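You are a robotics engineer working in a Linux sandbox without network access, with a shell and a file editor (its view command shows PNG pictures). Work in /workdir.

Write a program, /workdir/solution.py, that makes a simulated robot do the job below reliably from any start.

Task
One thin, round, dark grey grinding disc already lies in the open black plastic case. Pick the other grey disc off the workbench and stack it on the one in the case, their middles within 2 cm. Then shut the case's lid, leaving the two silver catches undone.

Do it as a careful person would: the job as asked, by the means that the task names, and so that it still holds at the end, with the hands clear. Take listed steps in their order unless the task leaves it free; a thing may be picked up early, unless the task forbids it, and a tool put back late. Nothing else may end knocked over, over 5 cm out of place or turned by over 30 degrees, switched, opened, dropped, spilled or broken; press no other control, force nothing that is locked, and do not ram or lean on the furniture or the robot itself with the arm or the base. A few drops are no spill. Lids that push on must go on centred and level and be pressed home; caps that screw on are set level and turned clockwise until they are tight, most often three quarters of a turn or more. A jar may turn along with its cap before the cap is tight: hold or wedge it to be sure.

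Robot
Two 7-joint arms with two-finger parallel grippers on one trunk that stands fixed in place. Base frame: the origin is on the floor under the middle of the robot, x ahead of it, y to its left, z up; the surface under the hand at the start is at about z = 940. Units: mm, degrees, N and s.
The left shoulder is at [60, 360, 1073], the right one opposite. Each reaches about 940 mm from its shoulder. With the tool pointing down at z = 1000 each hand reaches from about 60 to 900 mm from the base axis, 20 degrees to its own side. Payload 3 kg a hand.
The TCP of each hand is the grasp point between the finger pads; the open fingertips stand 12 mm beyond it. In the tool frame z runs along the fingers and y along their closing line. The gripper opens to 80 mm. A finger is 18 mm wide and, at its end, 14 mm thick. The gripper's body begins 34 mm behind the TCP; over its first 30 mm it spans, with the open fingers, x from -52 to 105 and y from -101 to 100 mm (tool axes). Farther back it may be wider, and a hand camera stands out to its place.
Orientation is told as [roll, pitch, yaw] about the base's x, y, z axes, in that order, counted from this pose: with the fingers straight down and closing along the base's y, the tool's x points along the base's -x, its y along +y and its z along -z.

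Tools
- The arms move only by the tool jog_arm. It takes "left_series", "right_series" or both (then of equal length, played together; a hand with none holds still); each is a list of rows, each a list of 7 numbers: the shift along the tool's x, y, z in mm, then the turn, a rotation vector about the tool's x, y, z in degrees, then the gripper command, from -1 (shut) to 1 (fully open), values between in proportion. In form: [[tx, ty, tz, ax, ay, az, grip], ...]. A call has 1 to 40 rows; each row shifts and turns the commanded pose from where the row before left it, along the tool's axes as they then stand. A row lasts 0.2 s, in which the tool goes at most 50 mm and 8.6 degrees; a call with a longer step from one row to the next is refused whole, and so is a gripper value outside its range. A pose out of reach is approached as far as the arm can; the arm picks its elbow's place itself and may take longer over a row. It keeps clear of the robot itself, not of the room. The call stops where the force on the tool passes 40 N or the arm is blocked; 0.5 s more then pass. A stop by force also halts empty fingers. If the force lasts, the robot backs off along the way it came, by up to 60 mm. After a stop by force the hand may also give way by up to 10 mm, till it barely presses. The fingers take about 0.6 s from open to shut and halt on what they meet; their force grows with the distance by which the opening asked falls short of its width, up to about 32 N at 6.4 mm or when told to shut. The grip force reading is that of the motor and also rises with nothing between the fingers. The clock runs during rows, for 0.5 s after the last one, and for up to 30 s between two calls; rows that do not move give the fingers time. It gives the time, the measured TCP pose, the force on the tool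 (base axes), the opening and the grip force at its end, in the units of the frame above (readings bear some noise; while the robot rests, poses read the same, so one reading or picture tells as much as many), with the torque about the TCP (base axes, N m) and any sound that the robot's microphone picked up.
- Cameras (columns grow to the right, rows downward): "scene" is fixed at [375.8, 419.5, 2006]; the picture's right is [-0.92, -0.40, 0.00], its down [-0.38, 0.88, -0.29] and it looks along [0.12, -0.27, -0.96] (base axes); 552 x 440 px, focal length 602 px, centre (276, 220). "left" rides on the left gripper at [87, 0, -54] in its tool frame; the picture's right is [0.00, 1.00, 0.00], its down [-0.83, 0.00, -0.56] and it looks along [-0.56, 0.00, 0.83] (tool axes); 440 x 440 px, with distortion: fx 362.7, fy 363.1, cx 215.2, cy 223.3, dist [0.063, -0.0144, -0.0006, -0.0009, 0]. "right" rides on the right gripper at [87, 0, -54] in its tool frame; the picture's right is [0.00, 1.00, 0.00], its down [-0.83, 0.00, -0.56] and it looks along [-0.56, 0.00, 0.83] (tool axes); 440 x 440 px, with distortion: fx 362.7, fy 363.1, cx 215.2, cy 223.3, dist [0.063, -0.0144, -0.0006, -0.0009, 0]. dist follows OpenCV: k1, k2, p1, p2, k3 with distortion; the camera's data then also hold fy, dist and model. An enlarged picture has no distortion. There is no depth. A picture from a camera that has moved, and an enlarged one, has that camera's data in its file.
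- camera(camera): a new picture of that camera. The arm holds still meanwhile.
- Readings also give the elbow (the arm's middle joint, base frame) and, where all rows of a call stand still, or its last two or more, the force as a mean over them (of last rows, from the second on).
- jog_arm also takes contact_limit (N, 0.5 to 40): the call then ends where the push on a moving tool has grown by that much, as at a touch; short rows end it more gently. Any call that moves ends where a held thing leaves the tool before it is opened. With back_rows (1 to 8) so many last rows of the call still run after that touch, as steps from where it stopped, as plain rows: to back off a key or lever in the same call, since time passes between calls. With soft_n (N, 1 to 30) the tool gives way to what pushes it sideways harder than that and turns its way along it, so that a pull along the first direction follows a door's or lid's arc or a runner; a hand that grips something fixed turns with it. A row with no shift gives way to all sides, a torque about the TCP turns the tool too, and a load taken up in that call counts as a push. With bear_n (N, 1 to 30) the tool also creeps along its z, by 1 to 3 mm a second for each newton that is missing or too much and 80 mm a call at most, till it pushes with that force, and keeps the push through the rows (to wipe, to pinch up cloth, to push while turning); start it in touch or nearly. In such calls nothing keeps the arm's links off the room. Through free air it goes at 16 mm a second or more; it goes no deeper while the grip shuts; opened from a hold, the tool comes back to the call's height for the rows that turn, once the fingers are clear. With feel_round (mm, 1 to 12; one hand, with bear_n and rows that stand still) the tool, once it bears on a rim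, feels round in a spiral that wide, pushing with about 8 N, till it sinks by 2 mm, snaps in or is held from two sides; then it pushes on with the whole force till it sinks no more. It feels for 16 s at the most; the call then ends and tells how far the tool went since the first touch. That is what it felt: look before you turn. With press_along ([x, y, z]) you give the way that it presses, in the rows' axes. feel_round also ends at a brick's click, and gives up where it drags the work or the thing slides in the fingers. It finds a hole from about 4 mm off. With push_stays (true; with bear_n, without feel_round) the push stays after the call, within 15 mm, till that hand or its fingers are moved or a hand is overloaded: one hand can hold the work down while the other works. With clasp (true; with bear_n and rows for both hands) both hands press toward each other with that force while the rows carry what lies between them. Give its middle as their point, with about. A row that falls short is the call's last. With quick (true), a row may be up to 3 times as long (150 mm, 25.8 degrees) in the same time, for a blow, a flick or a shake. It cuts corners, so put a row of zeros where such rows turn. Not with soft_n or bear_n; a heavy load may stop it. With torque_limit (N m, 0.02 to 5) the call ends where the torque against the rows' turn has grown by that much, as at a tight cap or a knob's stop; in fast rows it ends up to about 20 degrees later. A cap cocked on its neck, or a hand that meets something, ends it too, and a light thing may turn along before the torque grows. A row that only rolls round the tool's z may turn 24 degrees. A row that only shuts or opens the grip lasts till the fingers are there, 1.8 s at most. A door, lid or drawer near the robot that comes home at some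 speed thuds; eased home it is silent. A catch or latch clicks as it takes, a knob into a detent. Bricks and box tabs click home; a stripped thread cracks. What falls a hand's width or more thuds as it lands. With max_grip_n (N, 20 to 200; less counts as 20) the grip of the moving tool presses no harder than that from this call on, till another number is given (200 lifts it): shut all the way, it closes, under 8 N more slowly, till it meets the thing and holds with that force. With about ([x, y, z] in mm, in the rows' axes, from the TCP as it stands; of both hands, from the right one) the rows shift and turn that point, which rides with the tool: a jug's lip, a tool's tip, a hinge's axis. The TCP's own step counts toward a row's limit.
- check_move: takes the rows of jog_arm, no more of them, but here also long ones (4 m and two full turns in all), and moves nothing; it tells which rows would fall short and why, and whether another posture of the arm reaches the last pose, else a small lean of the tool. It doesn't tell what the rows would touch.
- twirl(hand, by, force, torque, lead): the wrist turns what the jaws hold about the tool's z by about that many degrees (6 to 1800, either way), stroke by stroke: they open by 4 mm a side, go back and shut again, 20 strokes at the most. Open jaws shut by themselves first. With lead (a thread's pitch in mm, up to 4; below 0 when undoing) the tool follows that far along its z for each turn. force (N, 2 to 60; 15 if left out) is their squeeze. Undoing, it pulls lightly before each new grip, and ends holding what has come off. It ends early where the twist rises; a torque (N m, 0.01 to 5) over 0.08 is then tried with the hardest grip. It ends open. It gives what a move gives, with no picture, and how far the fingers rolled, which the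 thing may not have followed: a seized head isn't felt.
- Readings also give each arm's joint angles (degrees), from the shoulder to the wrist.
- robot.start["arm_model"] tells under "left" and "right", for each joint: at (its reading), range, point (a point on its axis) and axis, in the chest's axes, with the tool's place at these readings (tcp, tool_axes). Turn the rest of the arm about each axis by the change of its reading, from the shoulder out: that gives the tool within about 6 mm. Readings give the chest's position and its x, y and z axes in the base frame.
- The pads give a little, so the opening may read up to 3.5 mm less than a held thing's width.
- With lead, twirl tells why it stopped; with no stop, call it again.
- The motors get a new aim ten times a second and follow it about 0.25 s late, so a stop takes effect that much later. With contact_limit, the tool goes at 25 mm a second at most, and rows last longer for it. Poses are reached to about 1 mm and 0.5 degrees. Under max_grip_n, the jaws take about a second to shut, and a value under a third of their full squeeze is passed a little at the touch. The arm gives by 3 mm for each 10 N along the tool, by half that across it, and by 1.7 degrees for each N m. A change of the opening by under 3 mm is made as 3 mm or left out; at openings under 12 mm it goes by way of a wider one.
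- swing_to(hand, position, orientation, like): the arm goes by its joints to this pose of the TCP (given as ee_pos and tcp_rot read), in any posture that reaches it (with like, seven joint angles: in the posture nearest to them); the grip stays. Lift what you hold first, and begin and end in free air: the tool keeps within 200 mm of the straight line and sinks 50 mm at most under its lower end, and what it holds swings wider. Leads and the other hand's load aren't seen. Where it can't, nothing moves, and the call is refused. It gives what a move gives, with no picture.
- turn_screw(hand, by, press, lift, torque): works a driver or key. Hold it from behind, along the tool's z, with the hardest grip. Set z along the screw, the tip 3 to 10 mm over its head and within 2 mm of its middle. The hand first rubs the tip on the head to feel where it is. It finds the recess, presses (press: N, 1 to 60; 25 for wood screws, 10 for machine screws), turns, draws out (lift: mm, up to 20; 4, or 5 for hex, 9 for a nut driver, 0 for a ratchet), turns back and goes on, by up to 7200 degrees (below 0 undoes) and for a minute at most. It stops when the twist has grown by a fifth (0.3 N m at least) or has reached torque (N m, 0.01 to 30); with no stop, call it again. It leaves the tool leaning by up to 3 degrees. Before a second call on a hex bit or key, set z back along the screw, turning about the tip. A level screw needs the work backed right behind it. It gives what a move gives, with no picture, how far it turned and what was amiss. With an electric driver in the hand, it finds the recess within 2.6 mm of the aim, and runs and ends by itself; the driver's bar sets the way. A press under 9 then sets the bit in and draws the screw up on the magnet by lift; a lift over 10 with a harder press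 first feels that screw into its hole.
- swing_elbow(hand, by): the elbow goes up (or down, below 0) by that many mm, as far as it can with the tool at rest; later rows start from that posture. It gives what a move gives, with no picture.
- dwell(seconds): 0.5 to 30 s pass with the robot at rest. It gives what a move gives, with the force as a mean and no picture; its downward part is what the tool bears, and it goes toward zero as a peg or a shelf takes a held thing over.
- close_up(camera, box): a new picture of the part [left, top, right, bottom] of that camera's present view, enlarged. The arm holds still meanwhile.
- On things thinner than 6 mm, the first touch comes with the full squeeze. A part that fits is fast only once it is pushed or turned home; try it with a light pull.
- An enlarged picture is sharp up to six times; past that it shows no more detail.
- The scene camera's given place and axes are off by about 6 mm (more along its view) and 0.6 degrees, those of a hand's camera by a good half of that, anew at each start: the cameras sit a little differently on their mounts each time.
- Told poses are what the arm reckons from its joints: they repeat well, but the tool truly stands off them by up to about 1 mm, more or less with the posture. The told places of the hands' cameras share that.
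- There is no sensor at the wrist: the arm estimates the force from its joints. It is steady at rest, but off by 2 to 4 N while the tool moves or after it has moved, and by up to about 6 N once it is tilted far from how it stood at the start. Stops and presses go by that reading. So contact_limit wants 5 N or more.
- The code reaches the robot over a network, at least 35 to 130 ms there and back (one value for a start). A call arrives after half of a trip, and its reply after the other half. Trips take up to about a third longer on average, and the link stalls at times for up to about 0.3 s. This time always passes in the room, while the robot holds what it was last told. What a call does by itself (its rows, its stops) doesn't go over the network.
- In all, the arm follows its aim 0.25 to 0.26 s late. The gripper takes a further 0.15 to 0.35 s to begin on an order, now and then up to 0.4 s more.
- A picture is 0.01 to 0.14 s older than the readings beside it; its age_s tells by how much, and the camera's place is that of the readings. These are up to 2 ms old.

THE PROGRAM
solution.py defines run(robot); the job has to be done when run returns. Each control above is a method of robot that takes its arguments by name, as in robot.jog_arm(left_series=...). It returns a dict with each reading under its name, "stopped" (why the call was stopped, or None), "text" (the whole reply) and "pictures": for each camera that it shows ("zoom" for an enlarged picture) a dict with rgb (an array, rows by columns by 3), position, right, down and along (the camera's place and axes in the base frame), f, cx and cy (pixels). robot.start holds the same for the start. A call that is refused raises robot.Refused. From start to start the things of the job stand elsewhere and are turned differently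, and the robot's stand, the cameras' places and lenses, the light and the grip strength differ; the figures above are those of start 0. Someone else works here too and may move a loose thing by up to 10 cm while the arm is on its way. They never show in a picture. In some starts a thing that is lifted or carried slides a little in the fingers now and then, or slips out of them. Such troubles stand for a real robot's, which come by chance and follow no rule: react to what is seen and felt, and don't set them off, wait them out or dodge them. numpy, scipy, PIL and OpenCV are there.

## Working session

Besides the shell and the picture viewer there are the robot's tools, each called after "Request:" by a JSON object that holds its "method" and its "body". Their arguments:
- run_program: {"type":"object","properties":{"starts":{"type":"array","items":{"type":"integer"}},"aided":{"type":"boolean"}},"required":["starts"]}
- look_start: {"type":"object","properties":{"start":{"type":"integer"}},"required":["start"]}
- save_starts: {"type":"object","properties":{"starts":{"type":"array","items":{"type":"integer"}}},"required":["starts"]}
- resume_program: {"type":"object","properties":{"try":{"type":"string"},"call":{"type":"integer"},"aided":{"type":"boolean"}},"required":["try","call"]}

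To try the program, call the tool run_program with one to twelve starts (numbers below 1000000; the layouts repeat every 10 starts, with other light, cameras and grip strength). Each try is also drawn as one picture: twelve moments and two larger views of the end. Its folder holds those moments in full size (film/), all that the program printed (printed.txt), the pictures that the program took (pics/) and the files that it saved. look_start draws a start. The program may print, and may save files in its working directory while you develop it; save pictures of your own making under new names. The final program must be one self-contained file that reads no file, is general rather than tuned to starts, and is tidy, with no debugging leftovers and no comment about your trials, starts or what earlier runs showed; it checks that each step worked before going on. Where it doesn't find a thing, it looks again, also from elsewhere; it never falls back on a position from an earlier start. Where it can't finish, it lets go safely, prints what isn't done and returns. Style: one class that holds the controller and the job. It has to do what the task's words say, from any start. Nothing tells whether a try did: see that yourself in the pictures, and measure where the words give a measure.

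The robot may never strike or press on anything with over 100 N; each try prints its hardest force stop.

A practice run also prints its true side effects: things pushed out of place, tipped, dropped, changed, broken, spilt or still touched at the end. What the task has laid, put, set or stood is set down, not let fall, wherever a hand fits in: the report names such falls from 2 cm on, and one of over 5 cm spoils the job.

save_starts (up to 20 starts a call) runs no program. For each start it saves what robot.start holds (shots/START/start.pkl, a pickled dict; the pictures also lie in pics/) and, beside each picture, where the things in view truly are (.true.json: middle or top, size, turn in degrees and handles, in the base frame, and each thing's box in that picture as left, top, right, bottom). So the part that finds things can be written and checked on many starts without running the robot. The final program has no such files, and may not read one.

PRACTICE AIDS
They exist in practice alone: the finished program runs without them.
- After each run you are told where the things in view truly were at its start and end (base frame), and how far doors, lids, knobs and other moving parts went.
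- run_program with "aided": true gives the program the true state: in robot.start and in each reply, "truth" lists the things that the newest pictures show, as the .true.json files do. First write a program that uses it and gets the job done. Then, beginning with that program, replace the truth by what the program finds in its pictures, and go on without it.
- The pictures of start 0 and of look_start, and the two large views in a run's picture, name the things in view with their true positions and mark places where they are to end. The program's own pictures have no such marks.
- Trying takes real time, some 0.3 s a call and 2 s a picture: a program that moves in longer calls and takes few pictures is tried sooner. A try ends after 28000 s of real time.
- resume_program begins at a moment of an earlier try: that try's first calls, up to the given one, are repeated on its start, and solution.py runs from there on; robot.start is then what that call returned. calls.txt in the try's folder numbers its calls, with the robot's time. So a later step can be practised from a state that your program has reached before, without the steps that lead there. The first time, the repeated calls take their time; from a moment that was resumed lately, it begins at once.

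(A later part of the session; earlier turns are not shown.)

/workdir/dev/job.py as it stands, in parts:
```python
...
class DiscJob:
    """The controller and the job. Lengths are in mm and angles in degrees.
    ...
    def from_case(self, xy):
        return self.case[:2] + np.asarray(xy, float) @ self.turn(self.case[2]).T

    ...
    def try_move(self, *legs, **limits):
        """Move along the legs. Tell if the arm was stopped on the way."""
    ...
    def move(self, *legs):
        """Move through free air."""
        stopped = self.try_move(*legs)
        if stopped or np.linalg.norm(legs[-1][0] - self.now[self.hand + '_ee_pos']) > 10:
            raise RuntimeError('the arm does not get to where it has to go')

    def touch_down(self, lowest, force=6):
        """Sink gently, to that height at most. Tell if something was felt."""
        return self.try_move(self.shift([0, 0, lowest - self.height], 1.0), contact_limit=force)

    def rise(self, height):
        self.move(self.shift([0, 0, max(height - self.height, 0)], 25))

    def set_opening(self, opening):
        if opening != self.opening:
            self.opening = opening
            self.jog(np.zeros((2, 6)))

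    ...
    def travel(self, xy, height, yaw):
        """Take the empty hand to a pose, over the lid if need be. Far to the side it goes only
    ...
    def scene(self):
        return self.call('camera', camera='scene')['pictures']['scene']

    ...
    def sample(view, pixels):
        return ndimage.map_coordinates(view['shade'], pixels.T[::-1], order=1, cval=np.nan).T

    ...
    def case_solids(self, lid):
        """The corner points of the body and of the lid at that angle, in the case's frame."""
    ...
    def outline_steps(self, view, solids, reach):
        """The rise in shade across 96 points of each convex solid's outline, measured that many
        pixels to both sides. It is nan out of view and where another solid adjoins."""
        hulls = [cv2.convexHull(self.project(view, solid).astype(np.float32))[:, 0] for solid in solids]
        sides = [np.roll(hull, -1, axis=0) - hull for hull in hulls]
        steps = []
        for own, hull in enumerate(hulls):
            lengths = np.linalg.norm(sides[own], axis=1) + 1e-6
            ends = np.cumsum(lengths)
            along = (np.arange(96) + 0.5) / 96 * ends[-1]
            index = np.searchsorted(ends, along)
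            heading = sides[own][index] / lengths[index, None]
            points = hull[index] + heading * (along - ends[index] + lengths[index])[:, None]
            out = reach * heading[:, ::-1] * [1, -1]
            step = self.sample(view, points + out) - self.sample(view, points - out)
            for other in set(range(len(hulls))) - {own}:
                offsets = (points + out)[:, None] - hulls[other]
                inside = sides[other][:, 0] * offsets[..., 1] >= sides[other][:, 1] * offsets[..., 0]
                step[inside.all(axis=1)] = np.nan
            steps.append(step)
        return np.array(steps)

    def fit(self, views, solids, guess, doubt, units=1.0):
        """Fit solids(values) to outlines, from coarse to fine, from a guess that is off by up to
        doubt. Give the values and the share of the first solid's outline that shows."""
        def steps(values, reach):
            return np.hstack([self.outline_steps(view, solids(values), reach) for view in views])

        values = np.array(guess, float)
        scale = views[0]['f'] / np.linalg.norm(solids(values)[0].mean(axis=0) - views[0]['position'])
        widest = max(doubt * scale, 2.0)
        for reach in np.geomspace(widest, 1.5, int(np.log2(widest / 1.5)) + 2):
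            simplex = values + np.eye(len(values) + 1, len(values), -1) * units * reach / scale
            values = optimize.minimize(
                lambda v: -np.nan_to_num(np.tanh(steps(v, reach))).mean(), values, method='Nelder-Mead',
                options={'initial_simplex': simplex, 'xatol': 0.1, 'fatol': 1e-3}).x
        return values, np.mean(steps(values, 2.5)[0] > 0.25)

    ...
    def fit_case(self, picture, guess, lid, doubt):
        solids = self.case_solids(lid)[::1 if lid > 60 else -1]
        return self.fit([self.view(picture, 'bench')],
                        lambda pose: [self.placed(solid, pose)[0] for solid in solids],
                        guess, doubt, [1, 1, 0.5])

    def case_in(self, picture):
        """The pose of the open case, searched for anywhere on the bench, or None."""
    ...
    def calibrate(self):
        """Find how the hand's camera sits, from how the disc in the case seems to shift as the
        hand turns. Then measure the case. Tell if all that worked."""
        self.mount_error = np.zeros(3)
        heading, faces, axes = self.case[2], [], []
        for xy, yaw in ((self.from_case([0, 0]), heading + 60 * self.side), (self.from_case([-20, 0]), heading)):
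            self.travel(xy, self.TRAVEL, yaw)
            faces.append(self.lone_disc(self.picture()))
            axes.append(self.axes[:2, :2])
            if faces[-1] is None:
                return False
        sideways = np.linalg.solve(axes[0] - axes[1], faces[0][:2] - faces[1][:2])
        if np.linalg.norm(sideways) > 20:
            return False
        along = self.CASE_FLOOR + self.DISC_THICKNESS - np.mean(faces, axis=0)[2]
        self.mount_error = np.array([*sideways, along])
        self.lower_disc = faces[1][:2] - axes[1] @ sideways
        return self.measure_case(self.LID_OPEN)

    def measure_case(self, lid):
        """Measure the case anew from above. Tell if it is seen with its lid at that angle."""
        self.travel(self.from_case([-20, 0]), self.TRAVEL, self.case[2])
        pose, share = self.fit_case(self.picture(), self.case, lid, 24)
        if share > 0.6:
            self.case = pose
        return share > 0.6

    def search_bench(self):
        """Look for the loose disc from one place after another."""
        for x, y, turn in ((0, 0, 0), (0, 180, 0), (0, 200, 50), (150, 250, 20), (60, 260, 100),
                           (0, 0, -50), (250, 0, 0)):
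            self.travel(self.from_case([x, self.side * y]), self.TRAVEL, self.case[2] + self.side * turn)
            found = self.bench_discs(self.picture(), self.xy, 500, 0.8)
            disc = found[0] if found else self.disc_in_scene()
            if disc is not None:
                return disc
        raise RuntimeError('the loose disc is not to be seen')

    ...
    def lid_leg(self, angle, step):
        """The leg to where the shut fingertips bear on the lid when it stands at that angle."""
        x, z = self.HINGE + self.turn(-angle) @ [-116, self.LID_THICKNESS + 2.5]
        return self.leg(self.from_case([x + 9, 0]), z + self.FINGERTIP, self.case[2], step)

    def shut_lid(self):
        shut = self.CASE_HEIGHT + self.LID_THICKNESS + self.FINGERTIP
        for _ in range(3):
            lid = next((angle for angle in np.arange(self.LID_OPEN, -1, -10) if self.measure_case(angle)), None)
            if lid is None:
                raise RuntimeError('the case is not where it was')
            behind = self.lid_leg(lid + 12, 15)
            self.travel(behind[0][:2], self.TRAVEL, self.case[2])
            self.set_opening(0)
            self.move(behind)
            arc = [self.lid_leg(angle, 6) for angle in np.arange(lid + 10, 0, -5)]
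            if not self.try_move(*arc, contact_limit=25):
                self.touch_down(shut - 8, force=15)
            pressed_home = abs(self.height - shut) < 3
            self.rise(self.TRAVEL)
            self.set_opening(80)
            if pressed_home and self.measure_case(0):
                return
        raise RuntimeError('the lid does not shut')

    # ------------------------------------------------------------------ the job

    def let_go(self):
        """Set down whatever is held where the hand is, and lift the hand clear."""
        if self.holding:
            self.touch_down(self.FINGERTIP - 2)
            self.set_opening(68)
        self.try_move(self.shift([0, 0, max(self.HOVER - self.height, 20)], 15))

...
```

View /workdir/v.png

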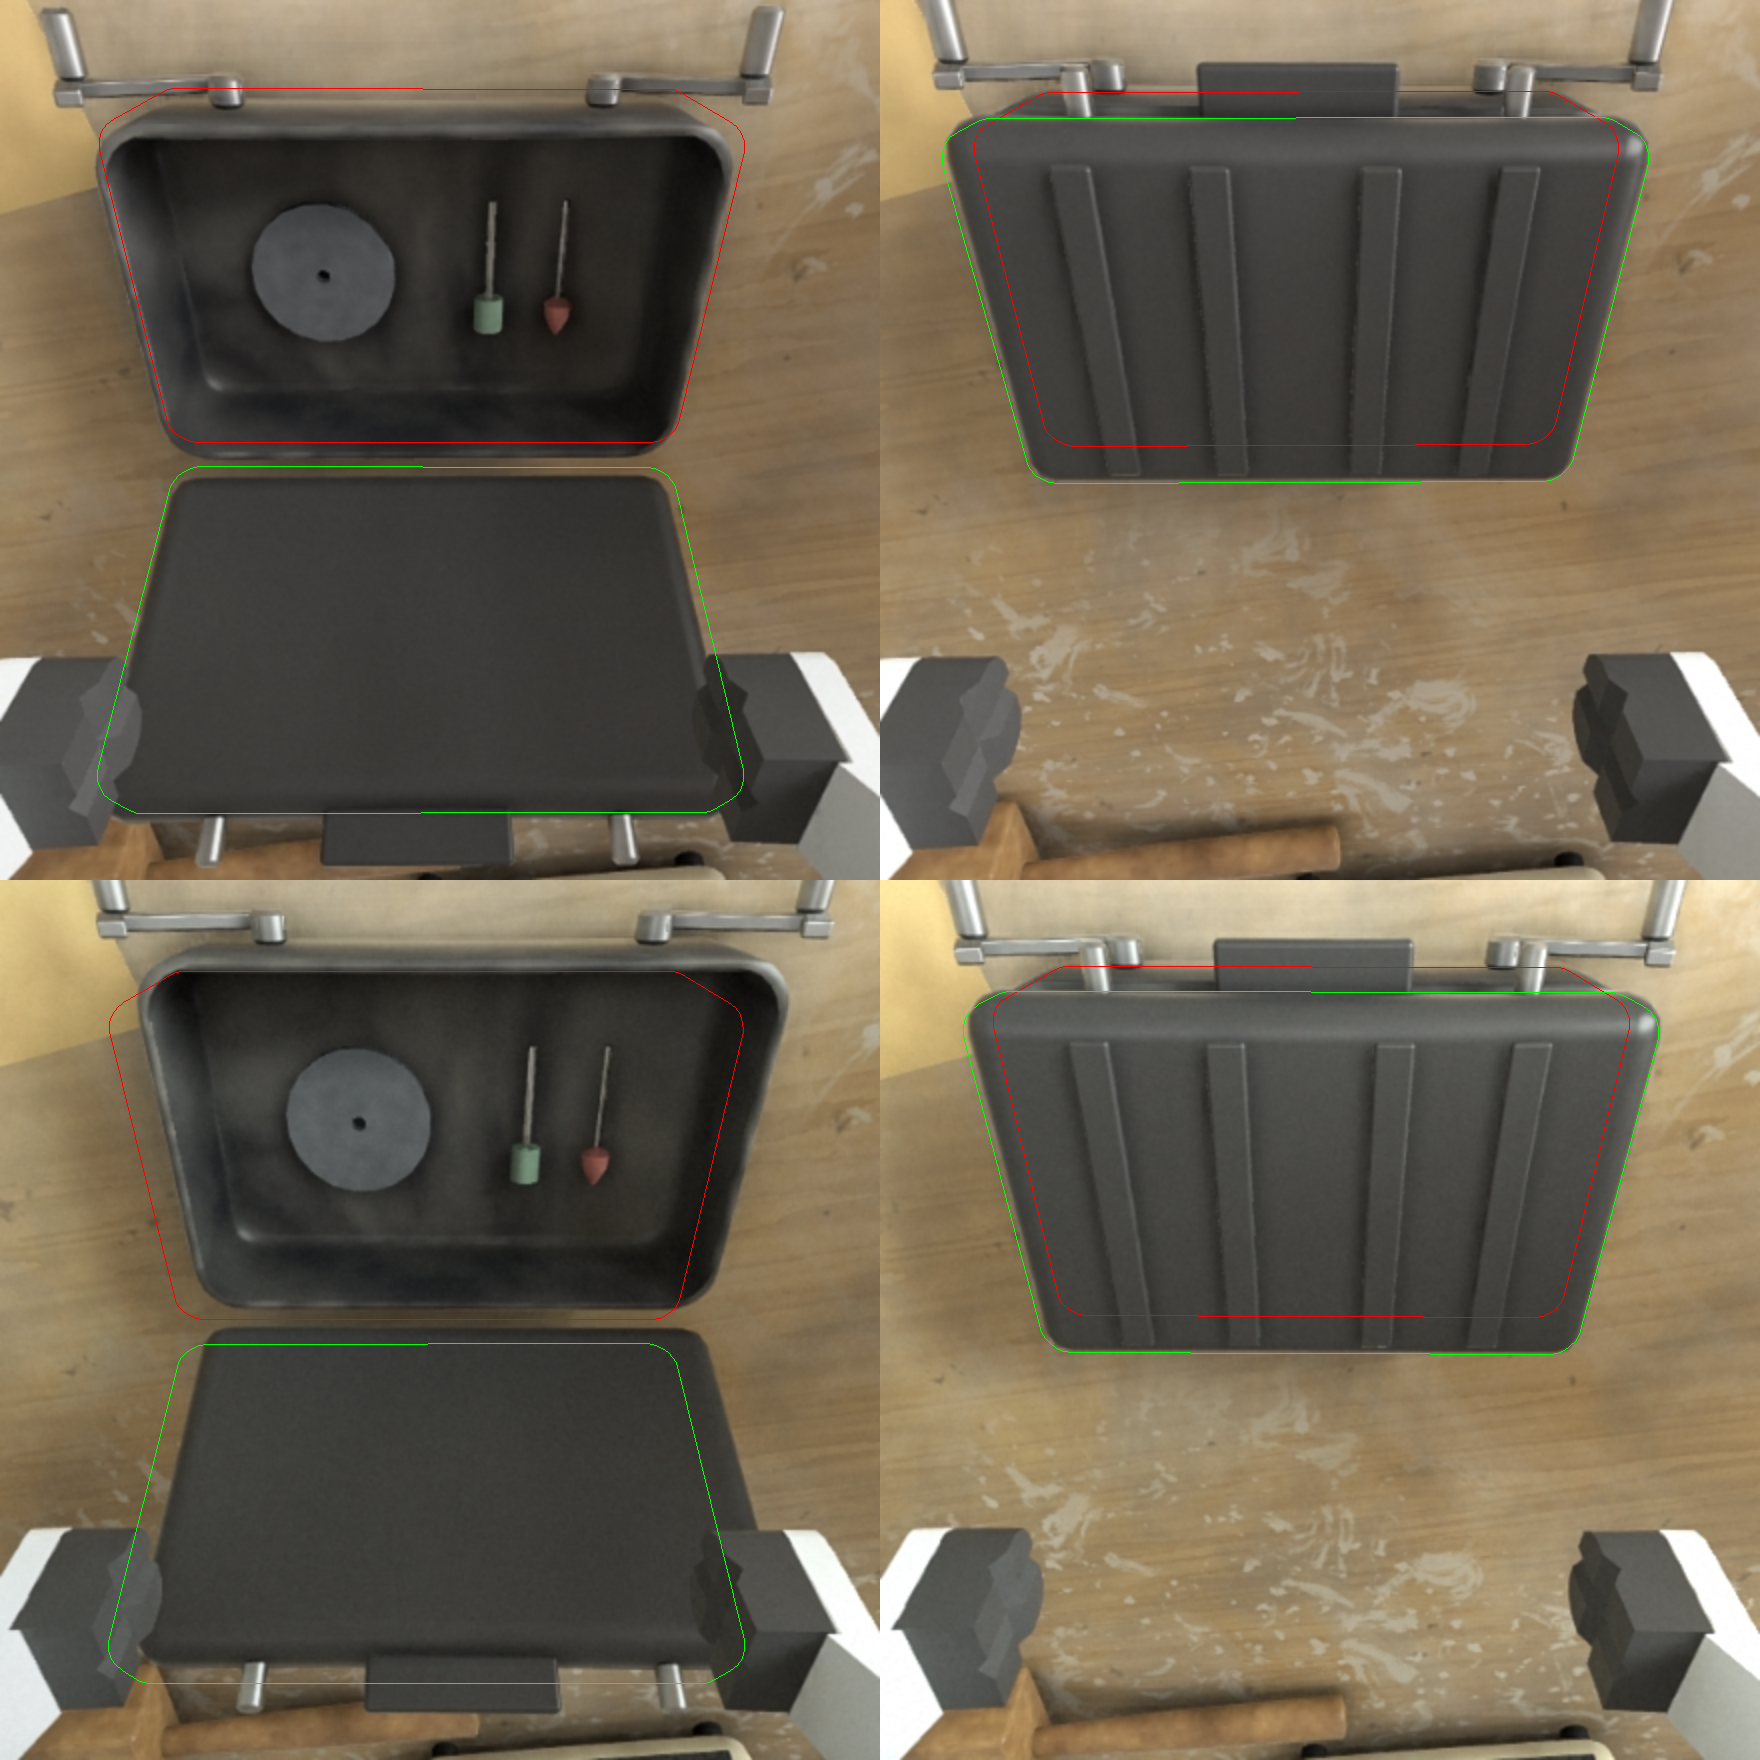

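```bash
cd /workdir && python - <<'E'
s=open('dev/job.py').read()
def rep(a,b):
    global s
    assert s.count(a)==1,(a,s.count(a))
    s=s.replace(a,b)
rep("pixels to both sides. It is nan out of view and where another solid adjoins.","pixels to both sides. It is 0 out of view and nan where another solid adjoins.")
rep("step = self.sample(view, points + out) - self.sample(view, points - out)","step = np.nan_to_num(self.sample(view, points + out) - self.sample(view, points - out))")
rep("Give the values and the share of the first solid's outline that shows.","Give the values and the share of the free outline that shows.")
rep("        return values, np.mean(steps(values, 2.5)[0] > 0.25)","        found = steps(values, 2.5)\n        return values, np.sum(found > 0.25) / np.isfinite(found).sum()")
rep("        solids = self.case_solids(lid)[::1 if lid > 60 else -1]\n","        solids = self.case_solids(lid)\n")
rep("        return self.measure_case(self.LID_OPEN)\n","        return self.measure_case() is not None\n")
a=s.index("    def measure_case(self, lid):"); b=s.index("    def search_bench(self):")
s=s[:a]+'''    def measure_case(self):
        """Measure the case anew from above. Give its lid's angle, or None if it isn't there."""
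        self.travel(self.from_case([-20, 0]), self.TRAVEL, self.case[2])
        picture = self.picture()
        fits = {lid: self.fit_case(picture, self.case, lid, 24) for lid in np.arange(0, self.LID_OPEN + 1, 10)}
        lid = max(fits, key=lambda angle: fits[angle][1])
        if fits[lid][1] < 0.55:
            return None
        self.case = fits[lid][0]
        return lid

'''+s[b:]
a=s.index("    def shut_lid(self):"); b=s.index("    # ------------------------------------------------------------------ the job")
s=s[:a]+'''    def shut_lid(self):
        """Push the lid over from behind with the shut fingertips and press it home."""
        shut = self.CASE_HEIGHT + self.LID_THICKNESS + self.FINGERTIP
        lid = self.measure_case()
        for _ in range(3):
            if lid is None:
                raise RuntimeError('the case is not where it was')
            angles = np.arange(min(lid + 20, self.LID_OPEN + 10), 0, -5)
            behind = self.lid_leg(angles[0] + 2, 15)
            self.travel(behind[0][:2], self.TRAVEL, self.case[2])
            self.set_opening(0)
            self.move(behind)
            if not self.try_move(*(self.lid_leg(angle, 6) for angle in angles), contact_limit=25):
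                self.touch_down(shut - 8, force=15)
            pressed_home = abs(self.height - shut) < 3
            self.rise(self.TRAVEL)
            self.set_opening(80)
            lid = self.measure_case()
            if pressed_home and lid == 0:
                return
        raise RuntimeError('the lid does not shut')

'''+s[b:]
open('dev/job.py','w').write(s)
E
cat > dev/t5.py <<'E'
import sys,pickle,numpy as np,cv2,time,glob
sys.path.insert(0,'dev')
from job import DiscJob
class R: start={}
def mk(s):
    j=DiscJob(R()); j.case=s['case']; return j
for run in sys.argv[1:]:
    S=pickle.load(open(f'runs/{run}/shots.pkl','rb'))
    idx=[i for i,s in enumerate(S) if s['cam']=='left']
    for i in ([idx[2]]+idx[-1:]):
        s=S[i]; j=mk(s)
        pic={**s['pic'],'position':np.array(s['pic']['position'])-s['axes']@s['err']}
        t=time.time()
        print(run,i,[(lid,float(round(j.fit_case(pic,j.case,lid,24)[1],2))) for lid in range(0,111,10)],round(time.time()-t,1))
E
python dev/t5.py 013_start109 013_start100
cat > dev/t6.py <<'E'
import sys,pickle,numpy as np,json,glob,time
sys.path.insert(0,'dev')
from job import DiscJob
class R: start={}
for n in range(20):
    st=pickle.load(open(f'shots/{n}/start.pkl','rb'))
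    j=DiscJob(R()); pic=st['pictures']['scene']
    tr=json.load(open(glob.glob(f'shots/{n}/pics/*scene.true.json')[0]))
    tr=tr if isinstance(tr,list) else tr.get('things',tr)
    c=[t for t in tr if t['name']=='bit case']
    shares=[]
    fc=j.fit_case
    def f(*a):
        r=fc(*a); shares.append(round(float(r[1]),2)); return r
    j.fit_case=f
    t=time.time(); p=j.case_in(pic)
    print(n,None if p is None else p.round(),c and c[0]['centre'],sorted(shares)[::-1][:4],round(time.time()-t,1))
E
python dev/t6.py
```

```text
013_start109 5 [(0, 0.41), (10, 0.34), (20, 0.26), (30, 0.35), (40, 0.39), (50, 0.44), (60, 0.58), (70, 0.58), (80, 0.29), (90, 0.55), (100, 0.71), (110, 0.77)] 1.4
013_start109 25 [(0, 0.68), (10, 0.43), (20, 0.36), (30, 0.36), (40, 0.1), (50, 0.25), (60, 0.18), (70, 0.09), (80, 0.18), (90, 0.2), (100, 0.16), (110, 0.27)] 1.5
013_start100 5 [(0, 0.38), (10, 0.39), (20, 0.29), (30, 0.36), (40, 0.4), (50, 0.45), (60, 0.55), (70, 0.57), (80, 0.57), (90, 0.58), (100, 0.74), (110, 0.8)] 1.4
013_start100 16 [(0, 0.78), (10, 0.42), (20, 0.37), (30, 0.41), (40, 0.29), (50, 0.23), (60, 0.18), (70, 0.08), (80, 0.18), (90, 0.2), (100, 0.19), (110, 0.15)] 1.4
0 [511. 136. -10.] [500.0, 135.0, 967.0] [0.89, 0.89, 0.59, 0.48] 1.4
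1 [451. 124. -10.] [450.0, 135.0, 967.0] [0.66, 0.49, 0.48, 0.48] 1.3
2 [551. 188. -10.] [550.0, 185.0, 967.0] [0.87, 0.86, 0.86, 0.58] 1.4
3 [510.  82. -10.] [500.0, 85.0, 967.0] [0.76, 0.76, 0.41, 0.41] 1.5
4 [454. 133. -10.] [450.0, 135.0, 967.0] [0.86, 0.57, 0.48, 0.48] 1.5
5 [459. 193. -11.] [450.0, 185.0, 967.0] [0.92, 0.92, 0.57, 0.48] 1.4
6 [503. 130. -10.] [500.0, 135.0, 967.0] [0.92, 0.6, 0.6, 0.6] 1.4
7 [544. 132.  -9.] [550.0, 135.0, 967.0] [0.73, 0.73, 0.48, 0.31] 1.3
8 [458. 143. -10.] [450.0, 135.0, 967.0] [0.83, 0.83, 0.4, 0.4] 1.5
9 [450. 172. -10.] [450.0, 185.0, 967.0] [0.79, 0.58, 0.58, 0.53] 1.3
10 [503. 129. -10.] [500.0, 135.0, 967.0] [0.84, 0.58, 0.42, 0.42] 1.3
11 [451. 132.  -9.] [450.0, 135.0, 967.0] [0.73, 0.73, 0.45, 0.45] 1.2
12 [563. 186. -10.] [550.0, 185.0, 967.0] [0.71, 0.49, 0.4, 0.38] 1.5
13 [501.  93. -10.] [500.0, 85.0, 967.0] [0.9, 0.54, 0.53, 0.52] 1.4
14 [445. 153. -11.] [450.0, 135.0, 967.0] [0.79, 0.52, 0.47, 0.41] 1.4
15 [450. 193. -10.] [450.0, 185.0, 967.0] [0.72, 0.5, 0.35, 0.35] 1.4
16 [504. 135. -10.] [500.0, 135.0, 967.0] [0.82, 0.57, 0.57, 0.47] 1.4
17 [558. 129. -11.] [550.0, 135.0, 967.0] [0.83, 0.47, 0.47, 0.42] 1.4
18 [449. 136. -11.] [450.0, 135.0, 967.0] [0.84, 0.64, 0.63, 0.53] 1.4
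19 [459. 172. -10.] [450.0, 185.0, 967.0] [0.72, 0.72, 0.64, 0.64] 1.3
```

```bash
cd /workdir && cat dev/job.py dev/log.py > solution.py
```

```text
(no output)
```

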